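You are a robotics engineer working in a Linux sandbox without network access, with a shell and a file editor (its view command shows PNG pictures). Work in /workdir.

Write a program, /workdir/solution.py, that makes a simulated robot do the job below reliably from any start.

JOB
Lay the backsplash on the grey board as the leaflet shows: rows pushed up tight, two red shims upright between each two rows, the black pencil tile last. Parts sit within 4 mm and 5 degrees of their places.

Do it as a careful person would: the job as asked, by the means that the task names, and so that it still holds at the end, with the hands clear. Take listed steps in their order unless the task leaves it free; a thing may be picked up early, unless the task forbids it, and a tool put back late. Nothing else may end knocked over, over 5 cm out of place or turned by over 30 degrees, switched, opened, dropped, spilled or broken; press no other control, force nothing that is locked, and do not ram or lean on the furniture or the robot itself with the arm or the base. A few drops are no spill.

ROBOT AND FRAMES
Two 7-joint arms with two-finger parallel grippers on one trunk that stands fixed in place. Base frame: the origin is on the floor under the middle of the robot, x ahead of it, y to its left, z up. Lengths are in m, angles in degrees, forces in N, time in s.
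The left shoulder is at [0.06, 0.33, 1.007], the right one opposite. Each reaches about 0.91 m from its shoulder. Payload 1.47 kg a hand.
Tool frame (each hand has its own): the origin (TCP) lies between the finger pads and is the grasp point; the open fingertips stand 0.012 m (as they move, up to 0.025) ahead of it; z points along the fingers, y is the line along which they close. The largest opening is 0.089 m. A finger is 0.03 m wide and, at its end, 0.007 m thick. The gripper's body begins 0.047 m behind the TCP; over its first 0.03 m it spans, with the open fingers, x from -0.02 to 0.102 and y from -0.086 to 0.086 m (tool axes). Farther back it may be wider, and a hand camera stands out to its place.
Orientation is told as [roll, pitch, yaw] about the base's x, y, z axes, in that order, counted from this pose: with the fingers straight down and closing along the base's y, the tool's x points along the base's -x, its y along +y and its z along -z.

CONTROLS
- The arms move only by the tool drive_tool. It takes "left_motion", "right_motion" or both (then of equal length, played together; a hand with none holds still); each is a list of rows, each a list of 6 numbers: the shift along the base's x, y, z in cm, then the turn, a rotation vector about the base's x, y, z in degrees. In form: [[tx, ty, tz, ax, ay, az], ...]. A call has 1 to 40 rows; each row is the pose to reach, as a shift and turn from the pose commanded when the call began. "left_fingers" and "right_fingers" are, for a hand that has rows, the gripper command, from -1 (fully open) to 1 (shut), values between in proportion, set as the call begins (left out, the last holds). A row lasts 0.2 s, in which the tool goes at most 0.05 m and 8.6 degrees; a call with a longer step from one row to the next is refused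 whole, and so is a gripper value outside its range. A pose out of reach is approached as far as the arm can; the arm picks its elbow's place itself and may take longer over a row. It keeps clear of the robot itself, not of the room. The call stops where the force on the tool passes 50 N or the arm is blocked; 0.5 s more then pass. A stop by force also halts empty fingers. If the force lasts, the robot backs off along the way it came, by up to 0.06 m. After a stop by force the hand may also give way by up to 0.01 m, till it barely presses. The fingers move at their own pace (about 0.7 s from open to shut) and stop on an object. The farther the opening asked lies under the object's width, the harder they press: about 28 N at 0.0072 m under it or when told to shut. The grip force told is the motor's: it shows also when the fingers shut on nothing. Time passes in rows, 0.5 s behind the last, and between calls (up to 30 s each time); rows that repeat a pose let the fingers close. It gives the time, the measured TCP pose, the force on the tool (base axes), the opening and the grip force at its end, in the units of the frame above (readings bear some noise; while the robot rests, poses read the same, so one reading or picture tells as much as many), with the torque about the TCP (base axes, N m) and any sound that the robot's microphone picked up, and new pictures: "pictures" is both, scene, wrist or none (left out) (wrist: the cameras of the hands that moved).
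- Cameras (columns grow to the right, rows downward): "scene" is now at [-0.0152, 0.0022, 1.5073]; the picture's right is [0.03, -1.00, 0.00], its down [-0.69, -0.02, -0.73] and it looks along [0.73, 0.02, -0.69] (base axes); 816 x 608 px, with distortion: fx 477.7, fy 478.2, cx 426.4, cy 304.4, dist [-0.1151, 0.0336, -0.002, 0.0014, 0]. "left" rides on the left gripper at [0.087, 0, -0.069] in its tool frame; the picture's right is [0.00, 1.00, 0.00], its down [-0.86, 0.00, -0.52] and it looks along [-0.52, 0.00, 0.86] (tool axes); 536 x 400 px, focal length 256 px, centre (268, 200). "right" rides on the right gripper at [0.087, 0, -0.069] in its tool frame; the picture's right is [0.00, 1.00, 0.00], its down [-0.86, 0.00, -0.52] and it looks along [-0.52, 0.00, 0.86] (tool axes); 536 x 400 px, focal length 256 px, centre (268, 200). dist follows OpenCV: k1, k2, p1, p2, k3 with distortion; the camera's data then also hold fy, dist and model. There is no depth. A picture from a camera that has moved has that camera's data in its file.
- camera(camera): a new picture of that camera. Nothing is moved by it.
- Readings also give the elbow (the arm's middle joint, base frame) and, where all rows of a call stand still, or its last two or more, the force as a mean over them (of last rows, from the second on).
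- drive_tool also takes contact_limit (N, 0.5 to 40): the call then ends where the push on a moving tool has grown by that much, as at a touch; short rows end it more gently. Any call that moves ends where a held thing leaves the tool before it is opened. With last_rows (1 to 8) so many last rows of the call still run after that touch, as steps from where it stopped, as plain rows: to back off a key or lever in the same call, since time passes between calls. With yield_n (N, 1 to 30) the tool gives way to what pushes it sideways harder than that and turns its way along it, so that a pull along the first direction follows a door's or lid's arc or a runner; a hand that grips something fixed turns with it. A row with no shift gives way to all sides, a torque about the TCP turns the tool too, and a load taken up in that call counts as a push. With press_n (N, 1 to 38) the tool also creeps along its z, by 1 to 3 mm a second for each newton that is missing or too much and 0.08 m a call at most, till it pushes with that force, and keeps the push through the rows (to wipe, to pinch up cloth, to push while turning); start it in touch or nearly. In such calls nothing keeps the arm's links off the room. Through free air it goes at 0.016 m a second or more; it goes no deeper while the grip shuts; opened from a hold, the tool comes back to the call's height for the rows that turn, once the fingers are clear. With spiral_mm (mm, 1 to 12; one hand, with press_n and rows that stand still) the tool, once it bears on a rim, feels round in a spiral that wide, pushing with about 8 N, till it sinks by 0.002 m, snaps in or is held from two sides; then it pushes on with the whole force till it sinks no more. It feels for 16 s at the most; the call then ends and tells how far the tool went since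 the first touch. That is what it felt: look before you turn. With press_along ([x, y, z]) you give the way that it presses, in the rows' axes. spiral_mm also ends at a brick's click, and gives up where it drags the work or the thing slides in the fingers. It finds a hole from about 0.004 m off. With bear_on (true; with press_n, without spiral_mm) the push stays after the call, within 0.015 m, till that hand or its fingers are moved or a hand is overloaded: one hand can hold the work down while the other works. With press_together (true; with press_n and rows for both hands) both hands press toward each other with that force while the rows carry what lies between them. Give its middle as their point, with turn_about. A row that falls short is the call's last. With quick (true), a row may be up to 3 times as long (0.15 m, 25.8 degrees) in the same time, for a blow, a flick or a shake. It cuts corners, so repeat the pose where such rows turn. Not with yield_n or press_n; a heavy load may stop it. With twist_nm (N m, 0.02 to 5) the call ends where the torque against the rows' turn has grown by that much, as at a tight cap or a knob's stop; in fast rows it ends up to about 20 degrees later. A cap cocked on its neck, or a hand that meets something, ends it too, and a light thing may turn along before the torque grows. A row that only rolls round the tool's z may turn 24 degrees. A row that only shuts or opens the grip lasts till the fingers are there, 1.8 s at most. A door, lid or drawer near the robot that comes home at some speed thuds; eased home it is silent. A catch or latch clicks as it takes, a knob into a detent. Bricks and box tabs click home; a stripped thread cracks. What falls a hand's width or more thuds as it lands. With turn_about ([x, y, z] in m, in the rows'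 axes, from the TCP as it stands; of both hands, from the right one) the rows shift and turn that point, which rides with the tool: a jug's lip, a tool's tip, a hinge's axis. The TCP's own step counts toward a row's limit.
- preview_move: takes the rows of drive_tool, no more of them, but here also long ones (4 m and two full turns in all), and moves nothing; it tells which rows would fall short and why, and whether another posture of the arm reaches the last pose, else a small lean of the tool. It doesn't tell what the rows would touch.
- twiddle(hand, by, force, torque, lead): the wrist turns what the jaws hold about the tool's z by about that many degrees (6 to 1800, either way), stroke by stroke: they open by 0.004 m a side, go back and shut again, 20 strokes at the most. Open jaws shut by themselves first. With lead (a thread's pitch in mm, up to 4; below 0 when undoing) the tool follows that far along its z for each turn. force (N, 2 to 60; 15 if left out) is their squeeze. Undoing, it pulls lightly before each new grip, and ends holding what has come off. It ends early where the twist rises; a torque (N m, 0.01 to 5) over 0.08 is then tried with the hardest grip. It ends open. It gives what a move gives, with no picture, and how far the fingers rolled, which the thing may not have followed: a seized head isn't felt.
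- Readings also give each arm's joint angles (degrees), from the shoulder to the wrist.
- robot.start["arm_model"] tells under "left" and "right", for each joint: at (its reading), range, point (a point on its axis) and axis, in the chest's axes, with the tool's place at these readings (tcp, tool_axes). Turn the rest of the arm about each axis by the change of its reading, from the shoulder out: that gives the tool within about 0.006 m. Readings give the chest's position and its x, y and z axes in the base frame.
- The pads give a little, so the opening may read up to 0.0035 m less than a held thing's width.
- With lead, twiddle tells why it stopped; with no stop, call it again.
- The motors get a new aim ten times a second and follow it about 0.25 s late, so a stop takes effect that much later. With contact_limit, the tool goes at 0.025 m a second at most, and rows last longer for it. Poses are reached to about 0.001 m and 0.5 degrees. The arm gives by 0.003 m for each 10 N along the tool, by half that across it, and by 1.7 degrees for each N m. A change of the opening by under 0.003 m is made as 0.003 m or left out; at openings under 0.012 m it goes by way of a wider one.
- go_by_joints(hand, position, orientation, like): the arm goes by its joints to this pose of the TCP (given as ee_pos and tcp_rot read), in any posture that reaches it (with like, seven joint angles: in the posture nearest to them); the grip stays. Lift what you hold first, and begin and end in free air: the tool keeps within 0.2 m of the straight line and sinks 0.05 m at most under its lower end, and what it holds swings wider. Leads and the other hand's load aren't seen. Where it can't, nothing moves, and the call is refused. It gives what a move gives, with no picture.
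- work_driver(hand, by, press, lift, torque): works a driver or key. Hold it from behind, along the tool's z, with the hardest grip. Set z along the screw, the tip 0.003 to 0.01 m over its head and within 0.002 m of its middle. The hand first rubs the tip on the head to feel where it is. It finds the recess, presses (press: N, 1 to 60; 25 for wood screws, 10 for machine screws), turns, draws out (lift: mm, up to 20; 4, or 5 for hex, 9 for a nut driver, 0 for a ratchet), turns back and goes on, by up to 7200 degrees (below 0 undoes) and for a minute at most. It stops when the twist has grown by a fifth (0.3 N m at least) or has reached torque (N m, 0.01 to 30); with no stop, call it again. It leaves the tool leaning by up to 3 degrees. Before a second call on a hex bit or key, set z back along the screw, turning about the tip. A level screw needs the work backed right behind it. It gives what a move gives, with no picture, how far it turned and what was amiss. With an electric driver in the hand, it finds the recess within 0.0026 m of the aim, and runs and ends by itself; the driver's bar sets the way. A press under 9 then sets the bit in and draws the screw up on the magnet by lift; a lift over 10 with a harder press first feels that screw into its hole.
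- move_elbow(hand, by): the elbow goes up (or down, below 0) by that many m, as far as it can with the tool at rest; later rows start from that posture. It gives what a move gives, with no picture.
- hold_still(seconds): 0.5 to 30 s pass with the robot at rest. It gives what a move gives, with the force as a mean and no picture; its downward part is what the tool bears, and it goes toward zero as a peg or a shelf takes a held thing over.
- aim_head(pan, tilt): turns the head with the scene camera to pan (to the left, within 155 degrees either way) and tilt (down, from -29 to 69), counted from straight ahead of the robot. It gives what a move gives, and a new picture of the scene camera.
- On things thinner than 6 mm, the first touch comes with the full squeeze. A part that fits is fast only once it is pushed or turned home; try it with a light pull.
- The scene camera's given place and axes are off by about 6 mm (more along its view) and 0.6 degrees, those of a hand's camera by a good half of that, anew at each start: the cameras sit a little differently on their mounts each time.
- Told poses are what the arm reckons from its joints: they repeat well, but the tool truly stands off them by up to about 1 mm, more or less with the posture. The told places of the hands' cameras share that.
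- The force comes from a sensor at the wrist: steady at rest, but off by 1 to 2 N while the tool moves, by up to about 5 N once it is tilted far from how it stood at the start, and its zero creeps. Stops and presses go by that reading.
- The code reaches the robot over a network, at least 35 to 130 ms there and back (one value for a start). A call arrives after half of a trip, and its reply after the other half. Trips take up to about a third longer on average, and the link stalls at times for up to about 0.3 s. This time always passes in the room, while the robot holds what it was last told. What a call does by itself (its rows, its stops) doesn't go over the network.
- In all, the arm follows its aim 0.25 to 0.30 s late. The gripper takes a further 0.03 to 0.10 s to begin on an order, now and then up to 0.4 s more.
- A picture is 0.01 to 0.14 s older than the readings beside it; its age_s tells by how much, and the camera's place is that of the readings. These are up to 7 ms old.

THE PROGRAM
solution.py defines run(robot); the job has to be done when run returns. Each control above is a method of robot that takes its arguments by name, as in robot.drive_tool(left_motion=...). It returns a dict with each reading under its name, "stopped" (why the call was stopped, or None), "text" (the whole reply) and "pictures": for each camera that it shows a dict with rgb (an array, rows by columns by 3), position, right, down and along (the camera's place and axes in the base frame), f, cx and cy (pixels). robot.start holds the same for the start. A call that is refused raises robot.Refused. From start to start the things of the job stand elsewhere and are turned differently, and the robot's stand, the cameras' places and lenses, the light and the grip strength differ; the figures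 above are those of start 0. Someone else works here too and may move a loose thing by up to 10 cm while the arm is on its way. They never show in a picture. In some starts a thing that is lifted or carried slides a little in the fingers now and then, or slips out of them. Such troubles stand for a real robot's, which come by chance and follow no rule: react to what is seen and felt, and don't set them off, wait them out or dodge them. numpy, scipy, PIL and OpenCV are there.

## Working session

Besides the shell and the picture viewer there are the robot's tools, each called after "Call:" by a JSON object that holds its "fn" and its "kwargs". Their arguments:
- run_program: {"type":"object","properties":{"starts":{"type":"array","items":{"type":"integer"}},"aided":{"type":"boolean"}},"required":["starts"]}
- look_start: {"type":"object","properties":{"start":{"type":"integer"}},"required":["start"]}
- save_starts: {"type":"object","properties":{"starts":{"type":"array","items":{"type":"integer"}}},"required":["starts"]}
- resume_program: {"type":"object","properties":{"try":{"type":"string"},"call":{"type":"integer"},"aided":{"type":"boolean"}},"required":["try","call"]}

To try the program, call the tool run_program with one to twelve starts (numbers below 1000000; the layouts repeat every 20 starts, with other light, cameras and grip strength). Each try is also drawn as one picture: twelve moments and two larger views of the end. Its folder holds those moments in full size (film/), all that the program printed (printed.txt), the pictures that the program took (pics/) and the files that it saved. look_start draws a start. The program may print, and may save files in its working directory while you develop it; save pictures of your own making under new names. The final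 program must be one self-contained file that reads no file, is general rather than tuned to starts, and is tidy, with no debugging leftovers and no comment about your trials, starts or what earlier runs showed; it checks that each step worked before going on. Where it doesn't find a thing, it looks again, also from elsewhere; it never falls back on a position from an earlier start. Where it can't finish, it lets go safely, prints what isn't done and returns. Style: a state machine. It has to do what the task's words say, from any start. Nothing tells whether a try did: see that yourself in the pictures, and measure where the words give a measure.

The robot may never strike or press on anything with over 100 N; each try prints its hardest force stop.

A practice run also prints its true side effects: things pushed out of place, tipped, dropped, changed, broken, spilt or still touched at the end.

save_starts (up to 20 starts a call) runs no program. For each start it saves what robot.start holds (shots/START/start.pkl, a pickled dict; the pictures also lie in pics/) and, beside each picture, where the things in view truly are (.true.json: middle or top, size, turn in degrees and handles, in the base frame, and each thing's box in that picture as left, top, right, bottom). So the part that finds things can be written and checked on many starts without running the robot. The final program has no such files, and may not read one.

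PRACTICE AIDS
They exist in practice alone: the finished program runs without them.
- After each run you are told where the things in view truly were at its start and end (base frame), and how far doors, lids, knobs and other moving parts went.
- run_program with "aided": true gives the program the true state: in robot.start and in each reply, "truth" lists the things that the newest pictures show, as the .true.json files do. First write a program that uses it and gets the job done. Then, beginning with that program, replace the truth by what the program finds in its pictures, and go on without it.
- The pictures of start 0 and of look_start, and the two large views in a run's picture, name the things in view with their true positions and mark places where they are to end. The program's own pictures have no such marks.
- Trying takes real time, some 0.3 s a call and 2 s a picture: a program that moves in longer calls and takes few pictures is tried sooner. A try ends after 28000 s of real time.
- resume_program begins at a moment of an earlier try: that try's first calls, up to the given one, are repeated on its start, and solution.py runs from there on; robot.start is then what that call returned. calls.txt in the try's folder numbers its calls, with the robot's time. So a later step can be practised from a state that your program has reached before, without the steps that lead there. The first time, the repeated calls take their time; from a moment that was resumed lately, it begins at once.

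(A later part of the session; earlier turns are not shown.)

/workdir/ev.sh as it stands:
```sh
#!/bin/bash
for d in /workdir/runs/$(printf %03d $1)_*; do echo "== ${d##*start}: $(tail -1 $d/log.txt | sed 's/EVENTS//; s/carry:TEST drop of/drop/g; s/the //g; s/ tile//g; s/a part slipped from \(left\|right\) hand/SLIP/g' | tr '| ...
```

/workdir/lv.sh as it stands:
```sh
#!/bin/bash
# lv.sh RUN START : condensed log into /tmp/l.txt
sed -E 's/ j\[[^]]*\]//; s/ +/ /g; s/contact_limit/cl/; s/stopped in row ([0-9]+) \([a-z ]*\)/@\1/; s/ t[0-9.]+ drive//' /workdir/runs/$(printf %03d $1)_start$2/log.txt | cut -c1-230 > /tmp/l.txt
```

Call:
{"fn": "run_program", "kwargs": {"starts": [34,45,40,43], "aided": true}}

```text
start 34: the program ran to its end; ended at 1546 s after 603 calls; force stops 1, the hardest at 50 N; side effects: none; picture: runs/027_start34/film.png
truly, at the start (base frame, m): white tile middle [0.41, 0.115, 0.745], turned 4.0 degrees; green tile middle [0.38, -0.355, 0.745], turned 36.0 degrees; blue half tile middle [0.494, -0.41, 0.745], turned -6.0 degrees; green half tile middle [0.51, 0.29, 0.745], turned -2.0 degrees; white tile middle [0.533, 0.221, 0.745], turned -2.0 degrees; white tile middle [0.389, 0.311, 0.745], turned 0.0 degrees; tile shim middle [0.665, 0.262, 0.764], turned -90.0 degrees; tile shim middle [0.665, -0.318, 0.764], turned -90.0 degrees; blue tile middle [0.544, -0.497, 0.745], turned 23.0 degrees; white tile middle [0.387, 0.19, 0.745], turned -4.0 degrees; green half tile middle [0.588, -0.349, 0.745], turned 4.0 degrees; tile shim middle [0.665, 0.2, 0.764], turned -90.0 degrees; tile shim middle [0.665, -0.38, 0.764], turned -90.0 degrees; white half tile middle [0.584, 0.338, 0.745], turned -12.0 degrees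; blue tile middle [0.393, -0.475, 0.745], turned -25.0 degrees; white tile middle [0.544, 0.112, 0.745], turned -8.0 degrees
truly, at the end (base frame, m): white tile middle [0.558, -0.173, 0.756], turned -90.0 degrees; green tile middle [0.395, -0.116, 0.756], turned 90.0 degrees; blue half tile middle [0.395, -0.2, 0.756], turned 90.0 degrees; green half tile middle [0.449, 0.018, 0.756], turned -90.0 degrees; white tile middle [0.449, -0.173, 0.756], turned -90.0 degrees; white tile middle [0.449, -0.064, 0.756], turned -90.0 degrees; tile shim middle [0.531, 0.02, 0.771], turned -90.0 degrees; tile shim middle [0.422, -0.2, 0.771], turned -90.0 degrees; blue tile middle [0.557, -0.062, 0.756], turned 90.0 degrees; white tile middle [0.395, -0.007, 0.756], turned -90.0 degrees; green half tile middle [0.503, -0.199, 0.756], turned 90.0 degrees; tile shim middle [0.476, 0.021, 0.771], turned -90.0 degrees; tile shim middle [0.476, -0.2, 0.771], turned -90.0 degrees; white half tile middle [0.558, 0.02, 0.756], turned -90.0 degrees; blue tile middle [0.503, -0.008, 0.756], turned 90.0 degrees; white tile middle [0.505, -0.117, 0.756], turned -90.0 degrees
The backsplash is laid.
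calls 603 t 1545.9 setbacks 12

start 45: the program ran to its end; ended at 1562 s after 618 calls; force stops 0; side effects: none; picture: runs/027_start45/film.png
truly, at the start (base frame, m): white tile middle [0.484, 0.155, 0.745], turned -3.0 degrees; green tile middle [0.497, -0.327, 0.745], turned 153.0 degrees; blue half tile middle [0.609, -0.29, 0.745], turned 3.0 degrees; green half tile middle [0.614, 0.336, 0.745], turned -5.0 degrees; white tile middle [0.63, 0.255, 0.745], turned 12.0 degrees; white tile middle [0.508, 0.388, 0.745], turned -14.0 degrees; tile shim middle [0.765, 0.312, 0.764], turned -90.0 degrees; tile shim middle [0.765, -0.268, 0.764], turned -90.0 degrees; blue tile middle [0.661, -0.45, 0.745], turned -12.0 degrees; white tile middle [0.498, 0.264, 0.745], turned 5.0 degrees; green half tile middle [0.68, -0.359, 0.745], turned -1.0 degrees; tile shim middle [0.765, 0.25, 0.764], turned -90.0 degrees; tile shim middle [0.765, -0.33, 0.764], turned -90.0 degrees; white half tile middle [0.688, 0.354, 0.745], turned -7.0 degrees; blue tile middle [0.521, -0.468, 0.745], turned 19.0 degrees; white tile middle [0.646, 0.163, 0.745], turned 0.0 degrees
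truly, at the end (base frame, m): white tile middle [0.658, -0.121, 0.756], turned -90.0 degrees; green tile middle [0.495, -0.067, 0.756], turned -90.0 degrees; blue half tile middle [0.495, -0.149, 0.756], turned 0.0 degrees; green half tile middle [0.549, 0.07, 0.756], turned -90.0 degrees; white tile middle [0.549, -0.012, 0.756], turned -90.0 degrees; white tile middle [0.604, -0.068, 0.756], turned -90.0 degrees; tile shim middle [0.522, 0.069, 0.771], turned -90.0 degrees; tile shim middle [0.522, -0.149, 0.771], turned -90.0 degrees; blue tile middle [0.603, 0.042, 0.756], turned 90.0 degrees; white tile middle [0.549, -0.122, 0.756], turned -90.0 degrees; green half tile middle [0.603, -0.15, 0.756], turned 90.0 degrees; tile shim middle [0.576, 0.07, 0.771], turned -90.0 degrees; tile shim middle [0.631, -0.15, 0.771], turned -90.0 degrees; white half tile middle [0.658, 0.07, 0.756], turned 180.0 degrees; blue tile middle [0.657, -0.012, 0.756], turned 90.0 degrees; white tile middle [0.495, 0.043, 0.756], turned -90.0 degrees
The backsplash is laid.
calls 618 t 1562.0 setbacks 7

start 40: the program ran to its end; ended at 1151 s after 468 calls; force stops 0; side effects: none; picture: runs/027_start40/film.png
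truly, at the start (base frame, m): white tile middle [0.477, 0.164, 0.745], turned -4.0 degrees; green tile middle [0.502, -0.344, 0.745], turned -3.0 degrees; blue half tile middle [0.616, -0.365, 0.745], turned -2.0 degrees; green half tile middle [0.595, 0.346, 0.745], turned -178.0 degrees; white tile middle [0.662, 0.254, 0.745], turned 9.0 degrees; white tile middle [0.477, 0.384, 0.745], turned 13.0 degrees; tile shim middle [0.765, 0.312, 0.764], turned -90.0 degrees; tile shim middle [0.765, -0.268, 0.764], turned -90.0 degrees; blue tile middle [0.629, -0.457, 0.745], turned 1.0 degrees; white tile middle [0.472, 0.301, 0.745], turned 7.0 degrees; green half tile middle [0.699, -0.303, 0.745], turned -120.0 degrees; tile shim middle [0.765, 0.25, 0.764], turned -90.0 degrees; tile shim middle [0.765, -0.33, 0.764], turned -90.0 degrees; white half tile middle [0.672, 0.342, 0.745], turned -2.0 degrees; blue tile middle [0.49, -0.454, 0.745], turned 10.0 degrees; white tile middle [0.632, 0.142, 0.745], turned 3.0 degrees
truly, at the end (base frame, m): white tile middle [0.602, -0.068, 0.756], turned -90.0 degrees; green tile middle [0.495, -0.066, 0.756], turned 90.0 degrees; blue half tile middle [0.495, -0.15, 0.756], turned 90.0 degrees; green half tile middle [0.549, 0.069, 0.756], turned 90.0 degrees; white tile middle [0.549, -0.122, 0.756], turned -90.0 degrees; white tile middle [0.548, -0.015, 0.756], turned -90.0 degrees; tile shim middle [0.522, 0.07, 0.771], turned -90.0 degrees; tile shim middle [0.522, -0.151, 0.771], turned -90.0 degrees; blue tile middle [0.603, 0.043, 0.756], turned 90.0 degrees; white tile middle [0.495, 0.04, 0.756], turned -90.0 degrees; green half tile middle [0.603, -0.149, 0.756], turned 0.0 degrees; tile shim middle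 [0.576, 0.07, 0.771], turned -90.0 degrees; tile shim middle [0.576, -0.151, 0.771], turned -90.0 degrees; white half tile middle [0.658, 0.068, 0.756], turned -90.0 degrees; blue tile middle [0.657, -0.011, 0.756], turned 90.0 degrees; white tile middle [0.658, -0.123, 0.756], turned -90.0 degrees
The backsplash is laid.
calls 468 t 1150.5 setbacks 3

start 43: the program ran to its end; ended at 1280 s after 508 calls; force stops 0; side effects: none; picture: runs/027_start43/film.png
truly, at the start (base frame, m): white tile middle [0.439, 0.129, 0.745], turned 6.0 degrees; green tile middle [0.455, -0.395, 0.745], turned -2.0 degrees; blue half tile middle [0.563, -0.415, 0.745], turned -19.0 degrees; green half tile middle [0.552, 0.335, 0.745], turned -19.0 degrees; white tile middle [0.582, 0.21, 0.745], turned 14.0 degrees; white tile middle [0.434, 0.315, 0.745], turned 16.0 degrees; tile shim middle [0.715, 0.262, 0.764], turned -90.0 degrees; tile shim middle [0.715, -0.318, 0.764], turned -90.0 degrees; blue tile middle [0.574, -0.517, 0.745], turned -4.0 degrees; white tile middle [0.431, 0.216, 0.745], turned -2.0 degrees; green half tile middle [0.635, -0.415, 0.745], turned -2.0 degrees; tile shim middle [0.715, 0.2, 0.764], turned -90.0 degrees; tile shim middle [0.715, -0.38, 0.764], turned -90.0 degrees; white half tile middle [0.633, 0.291, 0.745], turned 4.0 degrees; blue tile middle [0.438, -0.484, 0.745], turned 7.0 degrees; white tile middle [0.571, 0.097, 0.745], turned 8.0 degrees
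truly, at the end (base frame, m): white tile middle [0.445, -0.009, 0.756], turned -90.0 degrees; green tile middle [0.445, -0.118, 0.756], turned 90.0 degrees; blue half tile middle [0.445, -0.201, 0.756], turned 90.0 degrees; green half tile middle [0.499, 0.02, 0.756], turned -90.0 degrees; white tile middle [0.499, -0.063, 0.756], turned -89.0 degrees; white tile middle [0.553, -0.118, 0.756], turned -90.0 degrees; tile shim middle [0.581, 0.019, 0.771], turned -90.0 degrees; tile shim middle [0.472, -0.201, 0.771], turned -90.0 degrees; blue tile middle [0.607, -0.062, 0.756], turned 90.0 degrees; white tile middle [0.499, -0.173, 0.756], turned -90.0 degrees; green half tile middle [0.553, -0.2, 0.756], turned 90.0 degrees; tile shim middle [0.526, 0.019, 0.771], turned -90.0 degrees; tile shim middle [0.526, -0.2, 0.771], turned -90.0 degrees; white half tile middle [0.608, 0.018, 0.756], turned -90.0 degrees; blue tile middle [0.553, -0.008, 0.756], turned 90.0 degrees; white tile middle [0.608, -0.172, 0.756], turned -90.0 degrees
The backsplash is laid.
calls 508 t 1280.4 setbacks 7
```

```bash
cd /workdir; ./ev.sh 27; python3 t_fin.py 27 | head -4; ./lv.sh 27 34; grep -n "was stopped" /tmp/l.txt | head -2 | cut -c1-200; n=$(grep -n "SETBACK.*was stopped" /tmp/l.txt | head -1 | cut -d: -f1); sed -n "$((n-22)),$((n+4))p" /tmp/l.txt | cut -c1-190
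cat > lastpic.py <<'E'
"""the far part of the last look from above of each try of a run"""
import cv2,glob,numpy as np,sys
ims=[]
for d in sorted(glob.glob(f'runs/{int(sys.argv[1]):03d}_*')):
    fs=sorted(glob.glob(d+'/pics/*_right.png')+glob.glob(d+'/pics/*_left.png'),key=lambda f:int(f.split('/')[-1].split('_')[0]))
    im=cv2.imread(fs[-2])[:int(sys.argv[2])]; cv2.putText(im,d[9:],(200,16),0,0.6,(0,255,255),2); ims.append(im)
n=int(sys.argv[3]); ims+=[0*ims[0]]*(-len(ims)%n)
cv2.imwrite('v_pen.png',np.vstack([np.hstack(ims[i:i+n]) for i in range(0,len(ims),n)]))
E
python3 lastpic.py 27 260 2
```

```text
== 34:  38:drop white|55:PARK|103:SHIFT|234:drop white|276:drop shim|292:PARK|298:grip:fingers missed shim|315:PARK|329:STAND_UP|341:drop shim|358:PARK|418:drop blue|(morePARK )| 441:SHIFT|492:set_down:shim did not come to rest|495:park:shim did not come to rest|534:FREE|541:drop pencil|554:SHIFT|555:inspect:pencil of row 5 at +0 mm is not where it was put|568:SHIFT|569:inspect:pencil of row 5 at +0 mm is not where it was put|(moreSHIFT )| 583:inspect:pencil of row 5 at +0 mm is not where it was put|
== 40:  35:SHIFT|43:drop white|60:PARK|68:drop white|83:PARK|134:SHIFT|140:SHIFT|165:SHIFT|(moreSHIFT )| 367:FREE|452:drop pencil|
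== 43:  21:grip:fingers met something beside blue half|90:drop green half|106:PARK|114:SHIFT|326:FREE|346:carry:SLIP|425:carry:SLIP|440:drop pencil|453:SHIFT|454:inspect:pencil of row 5 at +0 mm is not where it was put|469:PARK|476:carry:SLIP|
== 45:  22:grip:fingers missed blue half|91:SHIFT|118:drop white|131:SHIFT|150:SHIFT|222:SHIFT|265:drop shim|281:PARK|294:stand_up:right arm fell short of its aim|313:PARK|331:STAND_UP|(moreSHIFT )| 402:drop white half|417:PARK|431:CENTRE|508:drop shim|523:PARK|(morePARK )| 555:STAND_UP|591:FREE|598:drop pencil|
027_start34 board err [-0.5 -0.3 -0.3] yaw -0.15 n 16 u -1.2 1.2 v -2.0 1.5 yaw 0.0 tilt 0.0
027_start40 board err [-1.1 -1.3 -0.3] yaw -0.12 n 16 u -1.8 0.0 v -2.5 1.5 yaw 0.0 tilt 0.0
027_start43 board err [-0.2  0.3 -0.3] yaw 0.38 n 16 u -1.2 0.0 v -2.0 0.5 yaw 1.0 tilt 0.0
027_start45 board err [-0.1  0.9 -0.9] yaw 0.21 n 16 u -1.2 0.2 v -1.0 1.5 yaw 0.0 tilt 0.0sed: invalid option -- '2'
Usage: sed [OPTION]... {script-only-if-no-other-script} [input-file]...

  -n, --quiet, --silent
                 suppress automatic printing of pattern space
      --debug
                 annotate program execution
  -e script, --expression=script
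                 add the script to the commands to be executed
  -f script-file, --file=script-file
                 add the contents of script-file to the commands to be executed
  --follow-symlinks
                 follow symlinks when processing in place
  -i[SUFFIX], --in-place[=SUFFIX]
                 edit files in place (makes backup if SUFFIX supplied)
  -l N, --line-length=N
                 specify the desired line-wrap length for the 'l' command
  --posix
                 disable all GNU extensions.
  -E, -r, --regexp-extended
                 use extended regular expressions in the script
                 (for portability use POSIX -E).
  -s, --separate
                 consider files as separate rather than as a single,
                 continuous long stream.
      --sandbox
                 operate in sandbox mode (disable e/r/w commands).
  -u, --unbuffered
                 load minimal amounts of data from the input files and flush
                 the output buffers more often
  -z, --null-data
                 separate lines by NUL characters
      --help     display this help and exit
      --version  output version information and exit

If no -e, --expression, -f, or --file option is given, then the first
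non-option argument is taken as the sed script to interpret.  All
remaining arguments are names of input files; if no input files are
specified, then the standard input is read.

GNU sed home page: <https://www.gnu.org/software/sed/>.
General help using GNU software: <https://www.gnu.org/gethelp/>.
```

View /workdir/v_pen.png

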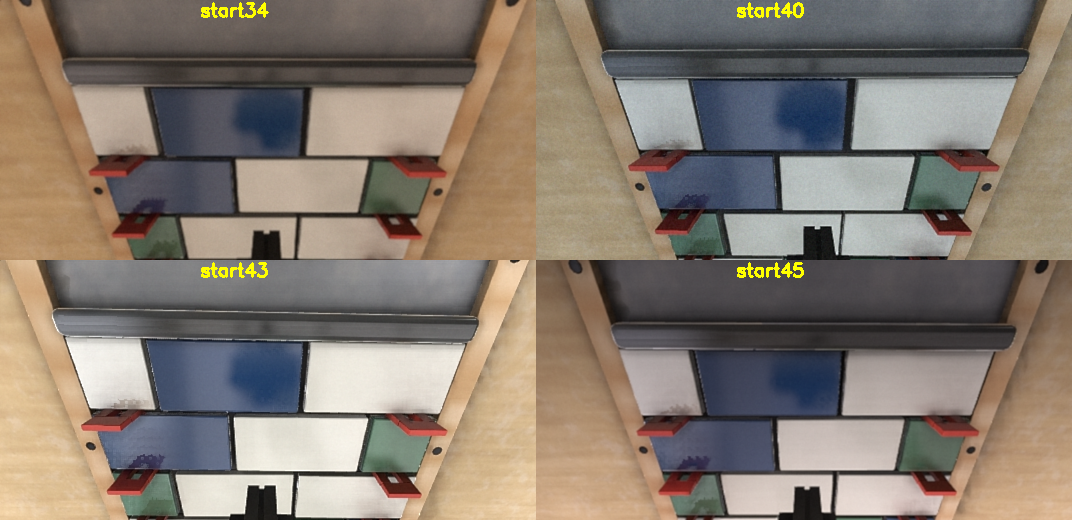

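```bash
cd /workdir && ls && wc -l src/*.py && cat build.sh seg.sh ev.sh
```

```text
__pycache__
ba.py
build.sh
bx.sh
cs.py
ed.py
ev.sh
exp1.py
exp_base.py
head.py
kin.py
lastpic.py
leaf.py
lg.sh
lib.py
lv.sh
m1.py
m2.py
m3.py
mont.py
mount_left.npy
mount_right.npy
old
pics
rp.py
runs
sb.sh
seg.sh
shots
solution.py
src
start0
t1.py
t2.py
t_bare.py
t_chk.py
t_chk2.py
t_chk3.py
t_col.py
t_det.py
t_err.py
t_ex.py
t_fin.py
t_fit.py
t_hand.py
t_ik.py
t_ik2.py
t_j.py
t_leaf.py
t_log.py
t_pen.py
t_re.py
t_shim.py
t_slide.py
t_sw.py
t_unit.py
t_up.py
tri.py
v
v_pen.png
  147 src/a_model.py
  290 src/b_vision.py
  225 src/c_arm.py
  239 src/d_bench.py
  807 src/e_job.py
  131 src/z_dev.py
 1839 total
#!/bin/bash
# build.sh final | build.sh [drop rates, e.g. "tile=0.4,red=0.5,black=1"]
cd /workdir
if [ "$1" = final ]; then cat src/[a-y]_*.py > solution.py; else cat src/[a-z]_*.py | sed "s/dict(DROPS)/dict($1)/" > solution.py; fi
python3 -m py_compile solution.py && wc -l solution.py
#!/bin/bash
# seg.sh RUN START FROM TO [all]
cd /workdir; ./lv.sh $1 $2; a=$(grep -n "#$3 " /tmp/l.txt | head -1 | cut -d: -f1); b=$(grep -n "#$4 " /tmp/l.txt | head -1| cut -d: -f1); [ -z "$b" ] && b='$'
if [ -n "$5" ]; then sed -n "${a},${b}p" /tmp/l.txt; else sed -n "${a},${b}p" /tmp/l.txt | grep -v "^ #.* n[0-9]* .*w0.0[0-9]* $"; fi | grep -v "^CHOOSE" | grep -v "^ check .* tile" | grep -v "^CHECK" | sed 's/\[None\]//; s/uvh//' | cut -c1-200
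#!/bin/bash
for d in /workdir/runs/$(printf %03d $1)_*; do echo "== ${d##*start}: $(tail -1 $d/log.txt | sed 's/EVENTS//; s/carry:TEST drop of/drop/g; s/the //g; s/ tile//g; s/a part slipped from \(left\|right\) hand/SLIP/g' | tr '|' '\n' | awk '{k=$0; sub(/^ *[0-9]+:/,"",k); c[k]++; if (c[k]<=4) printf "%s|", $0; else if (c[k]==5) printf " (more%s)|", k}' | sed 's/ | */|/g' | cut -c1-900)"; done
```

```bash
cd /workdir && cat src/e_job.py
```

```text
# -------------------------------------------------------------------------------------------------------- job

CARRY_HEIGHT = 0.052          # of a carried part's underside above the board, which clears the standing shims
TILTS = (0, 10, 20, 28)
HEAD_POSES = ((0, 55), (15, 48), (-15, 48), (0, 64))
GRIP_OFFSETS = (0, -0.01, 0.01, -0.02, 0.02, -0.028, 0.028)
SHIM_NUDGES = [(0.00075 * step, 0) for step in (0, 2, -2, 1, -1, 3, -3, 4, -4)]
GROOVE_NUDGES = sorted(np.arange(-0.003, 0.0031, 0.0004), key=abs)
TILE_NUDGES = ((0, 0), (0.003, 0), (0, 0.003), (0, -0.003), (0.003, 0.005), (0.003, -0.005))
CORRECT_FROM = (0.0028, 0.002, 3.0)          # errors along u, along v and in yaw
TOLERANCE = (0.004, 0.004, 5.0)
CORRECTIONS_ALLOWED, SEARCHES_ALLOWED, SETBACKS_ALLOWED, STEPS_ALLOWED = 3, 3, 30, 900

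Grip = namedtuple("Grip", "cost arm tips pose room")


class State(Enum):
    FIND_BOARD = auto()
    CALIBRATE = auto()
    SURVEY = auto()
    SEEK = auto()
    CHOOSE = auto()
    APPROACH = auto()
    FREE = auto()
    GRIP = auto()
    CARRY = auto()
    SET_DOWN = auto()
    INSPECT = auto()
    SHIFT = auto()
    CENTRE = auto()
    PUSH = auto()
    CHECK = auto()
    PARK = auto()
    STAND_UP = auto()
    TURN_OVER = auto()
    RECOVER = auto()
    FINISH = auto()
    DONE = auto()


class Job:
    """The state machine: each state has a method of its name, which returns the next state."""

    def __init__(self, robot):
        self.robot = robot
        self.arms = [Arm(robot, "left"), Arm(robot, "right")]
        self.head_poses = cycle(HEAD_POSES)
        self.head_mount = self.head_grey = self.head_view = None
        self.bench = None
        self.arm = self.part = self.plan = self.held = None
        self.slot = None                      # where the part in work is to go; None if it is to be parked
        self.disturbed = False                # whether something may have struck the laid parts
        self.searches = self.setbacks = self.steps = 0

    def run(self):
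        state = State.FIND_BOARD
        while state is not State.DONE:
            self.steps += 1
            try:
                state = getattr(self, state.name.lower())()
            except (Setback, self.robot.Refused) as setback:
                print(f"Setback in {state.name}: {setback}")
                self.setbacks += 1
                if state is State.FINISH:
                    return
                state = State.RECOVER if self.setbacks < SETBACKS_ALLOWED + 4 else State.FINISH

    # -- getting to know the bench

    def turn_head(self):
        pan, tilt = next(self.head_poses)
        return self.robot.aim_head(pan=pan, tilt=tilt)["pictures"]["scene"]

    def head_look(self):
        for arm in self.arms:
            arm.rest()
        return View(self.robot.camera(camera="scene")["pictures"]["scene"], self.head_mount, self.head_grey)

    def find_board(self):
        for arm in self.arms:
            arm.home()
        base = Frame(np.zeros(3), np.eye(3))
        for _ in HEAD_POSES:
            view = View(self.turn_head())
            view.grey = view.mean_logs(lattice(np.arange(0.35, 0.75, 0.01), np.arange(-0.45, 0.45, 0.01), BOARD_HEIGHT))
            for found in search(view, BOARD, base, (0.3, 0.8), (-0.35, 0.35), BOARD_HEIGHT - BOARD.size[2], cell=0.004):
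                board = Frame(found.origin, spin(wrap(found.yaw, 90)))
                board.origin = board.outward((-BOARD.size[0] / 2, 0, BOARD.size[2] / 2))
                if len(self.screws_in(view, board, 0.012)) >= 4:
                    self.bench, self.head_view = Bench(board), view
                    self.head_grey = self.grey_card(view)
                    return State.CALIBRATE
        print("The board was not found.")
        return State.FINISH

    @staticmethod
    def screws_in(view, board, radius):
        found = [(screw, find_screw(view, board.outward(screw), radius)) for screw in SCREWS]
        return [(screw, pixel) for screw, pixel in found if pixel is not None]

    def grey_card(self, view):
        face = lattice(np.linspace(0.03, 0.25, 12), np.linspace(-0.11, 0.11, 12))
        return view.mean_logs(self.bench.board.outward(face))

    def calibrate(self):
        """Feel the board's height, then fit its place and the three cameras' mounts to the screws seen."""
        board, heights = self.bench.board, []
        sightings = [(2, self.head_view, self.screws_in(self.head_view, board, 0.012))]
        for index, arm in enumerate(self.arms):
            self.take(arm)
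            for u, v, h, heading, tilt in ((0.11, 0.0, 0.19, 0, 20), (0.13, 0.0, 0.18, -90, 15),
                                           (0.13, 0.06, 0.09, -90, 0), (0.07, 0.09, 0.08, 0, 0)):
                pose = pose_at(board.outward((u, v * arm.sign, h)), board.yaw + heading * arm.sign, tilt)
                view = arm.glide(pose, opening=0.0, look=True)
                sightings.append((index, view, self.screws_in(view, board, 0.028)))
                if arm.grey is None:
                    arm.grey = self.grey_card(view)
            arm.glide(at_height(arm.pose, board.origin[2] + hang(0, 0) + 0.012))
            if not arm.feel(raised(arm.pose, -0.03), limit=3.5):
                raise Setback("the board was not felt")
            heights.append(arm.tool.origin[2] - hang(0, 0))

        def board_of(values):
            origin = np.append(board.origin[:2] + values[:2], np.mean(heights))
            return Frame(origin, spin(board.yaw + np.degrees(values[2])))

        def misses(values):
            mounts, placed, result = values[3:].reshape(3, 6), board_of(values), []
            for index, view, screws in sightings:
                view.remount(mounts[index])
                result += [view.project(placed.outward(screw)) - pixel for screw, pixel in screws]
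            return np.concatenate(result)

        doubt = np.concatenate([[1, 1, 1], np.tile([0.004] * 3 + [0.007] * 3, 2), [0.007] * 3 + [0.011] * 3])
        values = np.zeros(len(doubt))
        for softness in (5.0, 0.4):
            values = least_squares(lambda x: np.append(misses(x), 0.3 * x / doubt), values,
                                   loss="soft_l1", f_scale=softness, x_scale=0.001).x
        if len(misses(values)) < 40 or np.median(abs(misses(values))) > 0.7:
            raise Setback("the cameras do not agree on the board")
        self.bench.board = board_of(values)
        self.arms[0].mount, self.arms[1].mount, self.head_mount = values[3:].reshape(3, 6)
        return State.SURVEY

    def survey(self):
        """Find the tiles on the table and the shims in their racks with the head camera."""
        view, bench = self.head_look(), self.bench
        bench.loose = []
        guesses = [part for kind in TILES
                   for part in search(view, kind, bench.board, SPAN_U, SPAN_V, bench.table, bench.parts)]
        for guess in sorted(guesses, key=lambda part: -part.match):
            taken = any(other.distance(guess.origin) < 0 or guess.distance(other.origin) < 0 for other in bench.parts)
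            if guess.kind in bench.missing() and guess.match > 0.45 and not taken:
                part = refine([view], guess, reach=0.005)
                if part.match > 0.7 and not bench.over_board(part.origin):
                    bench.loose.append(part)
        for sign in (-1, 1):
            shims = []
            for point in red_patches(view, bench.board, (0.26, 0.34), sorted((sign * 0.2, sign * 0.45)),
                                     bench.table + 0.033):
                shim = Part(point, spin(bench.board.yaw + 90), SHIM).resting_on(bench.table + RACK_FLOOR)
                shims.append(refine([view], shim, UNTURNED, 0.005, above=shim.top - 0.017))
            shims = [shim for shim in shims if shim.match > 0.6]
            if len(shims) == 3:
                u, v, _ = bench.board.inward(np.mean([shim.origin for shim in shims], 0))
                bench.racks.setdefault(sign, bench.block(u, v, *RACK))
            bench.loose += shims
        return State.CHOOSE

    # -- searching for a lost part

    def seek(self):
        """Search for a part that is unaccounted for: follow up each sign of its colour with a close look."""
        bench, sought = self.bench, self.bench.missing()
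        sought += [kind for kind in UPTURNED if any(other.size == kind.size for other in sought)]
        for view in self.overviews():
            for colour in dict.fromkeys(kind.colour for kind in sought):
                kinds = [kind for kind in sought if kind.colour == colour]
                for point in self.signs(view, kinds)[:2]:
                    part = self.examine(point, kinds)
                    if part:
                        bench.admit(part)
                        return State.CHOOSE
        self.searches += 1
        self.turn_head()
        return State.SURVEY

    def overviews(self):
        """The head camera's picture, then those of the hands from above either side and above the board."""
        yield self.head_look()
        board = self.bench.board
        for arm, v in zip(self.arms * 2, (0.38, -0.38, 0.05)):
            self.take(arm)
            yield arm.glide(pose_at(board.outward((0.18, v, 0.18)), board.yaw, 28), opening=WIDEST, look=True)

    def signs(self, view, kinds):
        """Points where a view shows something like one of some kinds, the likeliest first."""
        bench = self.bench
        if SHIM in kinds:
            return red_patches(view, bench.board, (SPAN_U[0], 0.44), SPAN_V, bench.board.origin[2], bench.parts)
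        guesses = [part for kind in kinds
                   for part in search(view, kind, bench.board, SPAN_U, SPAN_V, bench.table + 0.008, bench.parts)]
        return [guess.origin for guess in sorted(guesses, key=lambda part: -part.match)]

    def examine(self, point, kinds):
        """Look at a point from three sides; gives the new part of one of some kinds that lies there, or None."""
        bench, board, options = self.bench, self.bench.board, []
        (u, v, _), h = board.inward(point), 0.16 if PENCIL in kinds else 0.10
        for arm, tilt in product(sorted(self.arms, key=lambda arm: np.linalg.norm(arm.shoulder - point)), (28, 0)):
            poses = [pose_at(board.outward((u + du - 0.0015 * tilt, v + dv, h)), board.yaw, tilt)
                     for du, dv in ((0.027, 0), (-0.053, 0.085), (-0.053, -0.085))]
            options.append((arm, [pose for pose in poses if self.strain(arm, pose) < np.inf]))
        arm, poses = max(options, key=lambda option: len(option[1]))
        if len(poses) < 2:
            return None
        self.take(arm)
        views = [arm.glide(pose, opening=WIDEST, look=True) for pose in poses]
        part = self.shim_in(views, point) if SHIM in kinds else self.tile_in(views, point, kinds)
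        if not part or any(other.kind.colour == part.kind.colour and other.distance(part.origin) < 0.003
                           and abs(other.origin[2] - part.origin[2]) < 0.004 for other in bench.parts):
            return None
        if part.kind is not SHIM:
            level = refine(views, part.resting_on(bench.floor(part.origin)), reach=0.004)
            return level if level.match > part.match - 0.15 else part
        return part

    def tile_in(self, views, point, kinds):
        """The tile near a point, which may lie tilted or on top of others."""
        bench = self.bench
        spans = [(middle - 0.04, middle + 0.04) for middle in bench.board.inward(point)[:2]]
        guesses = [guess for kind, lift in product(kinds, (0.0, 0.011, 0.022))
                   for guess in search(views[0], kind, bench.board, *spans, bench.table + lift, bench.parts)[:2]]
        part = best_match(refine(views, refine(views, guess, ANY_WAY, 0.01), ANY_WAY, 0.004) for guess in guesses)
        return part if part and part.match > 0.5 else None

    def shim_in(self, views, point):
        """The shim near a point, on its legs, on its head or fallen."""
        bench, masks = self.bench, red_masks(views, point, self.bench.parts)
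        if min(map(cv2.countNonZero, masks)) < 30:
            return None
        middle, agreement = triangulate(views, masks, point), partial(overlap, views, masks)
        guess = bench.standing_shim(middle)
        shim = fit_standing(views, guess, guess.top - 0.017)
        if shim.match < 0.85 and bench.over_rack(middle):
            guess = Part(middle, bench.board.axes, EDGEWISE_SHIM).resting_on(bench.table + RACK_FLOOR)
            edgewise = refine(views, guess, UNTURNED, above=bench.table + RACK[2] + 0.003)
            if edgewise.match > 0.85:
                return edgewise
        if shim.match < 0.85:
            shim = fit_fallen(views, masks, middle)
        shim = max((shim, replace(shim, axes=shim.axes * (-1, 1, -1))), key=agreement)
        return as_it_lies(shim) if agreement(shim) > 0.45 else None

    # -- deciding what comes next

    def choose(self):
        """Clear away what has strayed and find what is missing; otherwise go on with the first unfinished row."""
        bench = self.bench
        if self.setbacks > SETBACKS_ALLOWED or self.steps > STEPS_ALLOWED:
            return State.FINISH
        strays = [part for part in bench.loose if bench.strayed(part)]
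        if strays:
            self.slot, self.part = None, max(strays, key=lambda part: part.top)
            self.plan = self.best_grip(self.part, None)
            if not self.plan:
                raise Setback(f"the {self.part.kind.name} is out of reach")
            return State.APPROACH
        if bench.missing() and self.searches < SEARCHES_ALLOWED:
            return State.SEEK
        if self.disturbed:
            return State.CHECK
        for row in bench.rows:
            state = self.correction_in(row) or self.step_in(row)
            if state:
                return state
        return State.FINISH

    def correction_in(self, row):
        """The state that corrects a part that was measured to be off its place, if there is one."""
        for slot in row:
            if slot.part and slot.corrections < CORRECTIONS_ALLOWED:
                residue = self.bench.residue(slot)
                off_u, off_v, turned = abs(residue) > CORRECT_FROM
                if (turned or off_u and residue[0] > 0) and self.bench.open_behind(slot):
                    state = State.PUSH
                elif off_u or off_v:
                    state = State.CENTRE if slot.kind is SHIM else State.SHIFT
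                else:
                    continue
                self.slot, slot.corrections = slot, slot.corrections + 1
                return state
        return None

    def step_in(self, row):
        """Within a row: lay the tiles, narrow the gap, set the shims, push the tiles up tight, and check it all."""
        tiles = [slot for slot in row if slot.kind is not SHIM]
        if not all(slot.part for slot in tiles):
            return self.choose_part([slot for slot in tiles if not slot.part])
        due = [slot for slot in tiles if slot.pushed_to != self.bench.aim(slot) and self.bench.open_behind(slot)]
< truncated lines 301-515 >
... part round the laid rows to above its slot."""
        slot, board = self.slot, self.bench.board
        above = self.pose_for(self.bench.target(slot, slot.slack).origin + CARRY_HEIGHT * UP)
        (u, v, _), far = board.inward(self.arm.pose[:3]), board.inward(above[:3])[0]
        if slot.kind is PENCIL:
            v = np.sign(v) * max(abs(v), PENCIL.size[0] / 2 + BOARD.size[1] / 2 + BATTEN_WIDTH)
        corner = pose_at(board.outward((far, v, 0)), *above[3:])
        self.bring(*([corner] if slot.kind is PENCIL or slot.row and far > u + 0.03 else []), above)
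        return State.SET_DOWN

    def set_down(self):
        """Lower the part between its neighbours until it rests on the board, and let go of it."""
        slot = self.slot
        target = self.bench.target(slot, slot.slack)
        pose = self.thread_pencil(target.origin) if slot.kind is PENCIL else self.enter(target.origin)
        if not self.arm.feel(raised(pose, 0.002), raised(pose, -0.008)):
            raise Setback(f"the {slot.kind.name} did not come to rest")
        self.let_go()
        self.bench.place(slot, target)
        return State.INSPECT

    def enter(self, origin):
        """Bring a tile or a shim to just above the board, shifting it a little wherever it meets a neighbour.

        A touch lower than the battens' tops is the board itself, met early by a part that has slid in the fingers.
        """
        arm, slot, axes = self.arm, self.slot, self.bench.board.axes
        low, high = self.bench.lane(slot)
        entry, pose = (self.pose_for(origin + axes[:, 1] * (np.clip(slot.v, low + margin, high - margin) - slot.v))
                       for margin in np.minimum((0.004, 0.0008), (high - low) / 2))
        arm.glide(at_height(entry, arm.pose[2]))
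        for nudge in SHIM_NUDGES if slot.kind is SHIM else TILE_NUDGES:
            start = raised(shifted(entry, axes[:, :2] @ nudge), 0.003)
            arm.glide(at_height(arm.pose, start[2] + 0.016), raised(start, 0.016))
            if arm.feel(start, step=0.0015):
                if arm.pose[2] > entry[2] + BATTEN_HEIGHT - 0.0015:
                    continue
                start = at_height(start, arm.pose[2] + 0.0015)
                arm.creep(start)
            if not np.allclose(entry, pose) and arm.feel(start + pose - entry):
                return raised(arm.pose + (entry - pose) * 0.3, -0.003)
            return raised(start + pose - entry, -0.003)
        raise Setback(f"the {slot.kind.name} does not go into its place")

    def thread_pencil(self, origin):
        """The pencil tile just fits: dip one end, feel for the board and the batten with it, then level the tile."""
        arm, way, lever = self.arm, self.bench.board.axes[:, 1] * -self.arm.sign, PENCIL.size[0] / 2
        dip, sag = 5.0, 0.0

        def dipped(pitch, shift, height):
            rise = np.sin(np.radians(pitch)) * lever
            return self.pose_for(origin + way * shift + (rise + height) * UP, sag - pitch)

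        for start in (-0.012, -0.035):
            arm.glide(at_height(arm.pose, dipped(dip, start, 0.025)[2]), dipped(dip, start, 0.025))
            if not arm.feel(dipped(dip, start, -0.02), step=0.0015):
                raise Setback("the pencil tile did not find the board")
            height = arm.pose[2] - dipped(dip, start, 0.0)[2]
            arm.creep(dipped(dip, start, height + 0.003))
            if arm.feel(dipped(dip, start + 0.035, height + 0.003), limit=2.5):
                shift = (arm.pose - dipped(dip, 0.0, 0.0))[:3] @ way - 0.0006
                sag = np.degrees(height / lever)
                arm.creep(dipped(dip + sag, shift, 0.003))
                arm.feel(dipped(0, shift, 0.003), step=0.001)
                return dipped(0, shift, 0.0)
        raise Setback("the pencil tile did not find the batten")

    def inspect(self):
        """Rise from the part and see where it has come to lie."""
        arm, slot = self.arm, self.slot
        view = arm.glide(raised(arm.pose, 0.012), raised(arm.pose, 0.045 if slot.kind is SHIM else 0.06), look=True)
        if slot.kind is SHIM:
            views = [view, self.hover(self.facing(slot.part), 0.056, look=True)]
            seen = fit_standing(views, slot.part, self.bench.board.origin[2] + 0.014)
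        else:
            seen = refine([view], slot.part)
        if seen.match < 0.55:
            slot.fill(None)
            raise Setback(f"the {slot} is not where it was put")
        slot.part = seen
        return State.CHOOSE

    def shift(self):
        """Draw a laid tile to its place."""
        bench, slot = self.bench, self.slot
        shift = -bench.board.axes[:, :2] @ bench.residue(slot)[:2]
        self.drag(slot.part, shift)
        bench.place(slot, replace(slot.part, origin=slot.part.origin + shift))
        return State.INSPECT

    def centre(self):
        """Bring a standing shim to its place along the joint by closing the fingers loosely on its edges."""
        bench, slot = self.bench, self.slot
        shim, goal = bench.target(slot, 0, bench.error(slot)[1]), bench.target(slot)
        self.take(min(self.arms, key=lambda arm: np.linalg.norm(arm.shoulder - shim.origin)))
        arm, start = self.arm, self.facing(shim)
        self.hover(start, 0.04)
        if arm.feel(start, step=0.003):
            raise Setback(f"the fingers met the {slot}")
        arm.set_fingers(SHIM.size[0] + 0.001)
        arm.feel(*[shifted(start, goal.origin - shim.origin)] * 2, limit=12.0)
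        arm.set_fingers(0.04)
        bench.place(slot, goal)
        return State.INSPECT

    # -- pushing a row up tight

    def pusher(self, slot):
        """The arm, its pose at the touch with the part in its place, and the opening for the push."""
        board, poses = self.bench.board, []
        opening = min(slot.kind.size[0] - 0.024, 0.07)
        for tilt in TILTS:
            sine, cosine = np.sin(np.radians(tilt)), np.cos(np.radians(tilt))
            lead = 0.015 * cosine + (0.0055 / cosine - fingertip(opening)) * sine
            u = slot.u + slot.kind.size[1] / 2 + lead + slot.slack + 0.005
            poses.append(pose_at(board.outward((u, slot.v, 0.003 + hang(opening, tilt))), board.yaw, tilt))
        arm, start = self.easiest(poses, self.arms)
        return arm, shifted(start, -board.axes[:, 0] * (slot.slack + 0.005)), opening

    def push(self):
        """Push a part toward the near batten with the edges of both fingers, which also squares it."""
        bench, slot = self.bench, self.slot
        way, aim, (u, v, yaw) = bench.board.axes[:, 0], bench.aim(slot), bench.error(slot)
        arm, pose, opening = self.pusher(slot)
        self.take(arm)
        for margin in (0.005, 0.018, 0.031):
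            start = shifted(pose, way * (max(u, 0) + margin + 0.0007 * abs(yaw)))
            self.hover(start, opening)
            arm.glide(raised(start, slot.kind.size[2] + 0.008))
            if not arm.feel(start, step=0.003, limit=4.0):
                break
        else:
            raise Setback(f"the fingers met something behind the {slot}")
        force = 5.0 + 2 * slot.corrections
        if slot.backed and not aim:
            arm.feel(*[shifted(pose, -0.001 * force * way)] * 2, step=0.0007, limit=force)
        else:
            arm.feel(*[shifted(pose, aim * way)] * 3, step=0.0007, limit=force)
        slot.fill(bench.target(slot, max((arm.tool.origin - pose[:3]) @ way, 0), v), aim)
        arm.glide(start, raised(start, CARRY_HEIGHT))
        return State.CHOOSE

    def check(self):
        """Measure all that is laid, in two pictures from above; the first one shows the faces of the shims."""
        bench, board = self.bench, self.bench.board
        poses = [pose_at(board.outward((u, 0.0, 0.13)), board.yaw, tilt) for u, tilt in ((0.15, 0), (0.01, 15))]
        self.take(self.arm if self.strain(self.arm, *poses) < 3 else self.easiest(poses[:1], self.arms)[0])
        views = [self.arm.glide(pose, opening=0.0, look=True) for pose in poses]
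        for slot in bench.slots:
            if slot.part:
                if slot.kind is SHIM:
                    guess = bench.target(slot, 0, bench.error(slot)[1])
                    seen = fit_standing(views[:1], guess, board.origin[2] + 0.013)
                else:
                    seen = refine(views, slot.part, reach=0.008 if self.disturbed else 0.004)
                slot.part, slot.checked = seen if seen.match > 0.45 else None, True
        self.disturbed = False
        return State.CHOOSE

    # -- putting right a part that has strayed

    def park(self):
        """Put the held part down on a free spot of the table; a shim that is on its side or head is let topple."""
        arm, kind, bench = self.arm, self.held.kind, self.bench
        upend, unsteady = kind in TO_UPEND, kind not in (*TILES, *TO_UPEND, SHIM)
        outward = bench.board.yaw + 90 * arm.sign * upend
        heading = outward if not upend or kind is FLAT_SHIM and self.held.axes[0, 0] > 0 else outward - 180 * arm.sign
        self.slot = None
        for spot in bench.free_spots(kind, outward, arm.sign, (0.28, 0.46) if upend else (0.22, 0.57)):
            pose = self.pose_for(spot.origin, 30.0 * unsteady, heading)
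            if self.strain(arm, pose, self.pinching(spot) if upend else pose) < np.inf:
                break
        else:
            raise Setback(f"there is no free spot for the {kind.name}")
        self.bring(raised(pose, CARRY_HEIGHT + BOARD.size[2]))
        self.put_down(pose)
        self.let_go()
        arm.glide(raised(arm.pose, 0.04))
        if not unsteady:
            bench.loose.append(spot)
        self.part = spot
        if kind is FLAT_SHIM:
            return State.CHOOSE if bench.vacancy(spot.origin) is None else State.STAND_UP
        return State.TURN_OVER if upend else State.CHOOSE

    def put_down(self, pose):
        """Lower the held part from above a pose until it touches."""
        self.arm.glide(raised(pose, 0.025))
        if not self.arm.feel(raised(pose, -0.015), step=0.0015):
            raise Setback(f"the {self.held.kind.name} did not come to rest")

    @staticmethod
    def pinching(part):
        """The pose in which the fingers' corners hold a flat part by one end, the hand leaning to that side."""
        axes = part.axes @ frame_of(pose_at(UP, 180, -25)).axes
        end = part.outward((0.0035 - part.half[0], 0, part.half[2] - part.kind.depth))
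        return pose_of(Frame(end - axes @ (FINGER_WIDTH / 2, 0, fingertip(part.kind.size[1])), axes))

    def pinch(self):
        """Take the parked part by one end; a quarter turn of the hand then has it upright."""
        pose, opening = self.pinching(self.part), self.part.kind.size[1] + 0.012
        self.hover(pose, opening)
        self.close_on(self.part, pose, opening)

    def swing_up(self, pose):
        """Lift the pinched part and bend the wrist back, so that the part hangs upright above a pose."""
        above = raised(pose, 0.1)
        self.arm.glide(at_height(self.arm.pose, above[2] + 0.04))
        self.arm.go(above, WRIST_BACK)
        self.assure_hold()

    def leave_upright(self):
        arm, self.held = self.arm, None
        arm.set_fingers(arm.opening + 0.02)
        arm.glide(raised(arm.pose, 0.1))
        arm.rest()

    def stand_up(self):
        """Swing a flat shim upright and feel it into a rack's narrow groove; it is then searched for anew."""
        arm, board = self.arm, self.bench.board
        place = Frame(self.bench.vacancy(self.part.origin), board.axes)
        arm.rest()
        view = self.hover(pose_at(place.outward((-0.044, 0, 0.03)), board.yaw, 28), WIDEST, look=True)
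        shim = self.bench.standing_shim(find_groove(view, place))
        self.pinch()
        seated = self.pose_for(shim.origin, 90, board.yaw)
        self.swing_up(seated)
        for nudge in GROOVE_NUDGES:
            above = raised(shifted(seated, board.axes[:, 0] * nudge), RACK[2] - RACK_FLOOR + 0.004)
            arm.glide(at_height(arm.pose, max(arm.pose[2], above[2])), above)
            arm.feel(above, at_height(above, seated[2] + 0.001), limit=2.5)
            if arm.pose[2] < seated[2] + 0.005:
                self.leave_upright()
                return State.CHOOSE
        raise Setback("the shim does not go into the rack")

    def turn_over(self):
        """Stand an upturned tile on its end and push it over onto its back; it is then searched for anew."""
        arm, kind, heading = self.arm, self.part.kind, self.bench.board.yaw
        arm.rest()
        self.pinch()
        for spot in self.bench.free_spots(kind, heading, arm.sign, (0.22, 0.47)):
            foot = spot.outward(spot.half * (1, 0, -1))
            pose = self.pose_for(foot + spot.half[0] * UP, 90, heading)
            beyond = pose_at(foot + spot.axes @ (0.032, 0, kind.size[0] - 0.008 + hang(0, 0)), heading)
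            if self.strain(arm, pose, beyond) < np.inf:
                break
        else:
            raise Setback(f"there is no room to turn the {kind.name}")
        self.swing_up(pose)
        self.put_down(pose)
        self.leave_upright()
        self.hover(beyond, 0.0)
        arm.glide(beyond)
        arm.feel(shifted(beyond, -0.04 * spot.axes[:, 0]), step=0.003, limit=4.0)
        return State.CHOOSE

    # -- trouble and the end

    def recover(self):
        """Put down what the hand still holds and draw back; the part in work has to be found anew."""
        arm, bench = self.arm, self.bench
        if self.held and arm.holds(self.held.kind.size[1]):
            if self.slot:
                self.take(arm)
                return State.PARK
            arm.feel(at_height(arm.pose, bench.table), step=0.003)
        self.held = None
        if arm:
            if arm.reading("gripper_force") > 5:
                arm.set_fingers(arm.opening + 0.005)
            arm.glide(at_height(arm.pose, max(arm.pose[2], 0.85)))
        if self.head_mount is None:
            return State.FIND_BOARD if self.setbacks < len(HEAD_POSES) else State.FINISH
        bench.loose = [part for part in bench.loose if part is not self.part]
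        self.disturbed, self.searches = any(slot.part for slot in bench.slots), 0
        return State.CHOOSE

    def finish(self):
        """Tell what isn't done, going by the last measurements, and take the hands away."""
        faults = ["the board is empty"]
        if self.bench:
            faults = [f"the {slot} is missing" for slot in self.bench.slots if not slot.part]
            faults += [f"the {slot} is off its place" for slot in self.bench.slots
                       if slot.part and not self.bench.in_place(slot, TOLERANCE)]
        print("Not done: " + "; ".join(faults) + "." if faults else "The backsplash is laid.")
        for arm in self.arms:
            arm.rest()
        return State.DONE


def run(robot):
    Job(robot).run()
```

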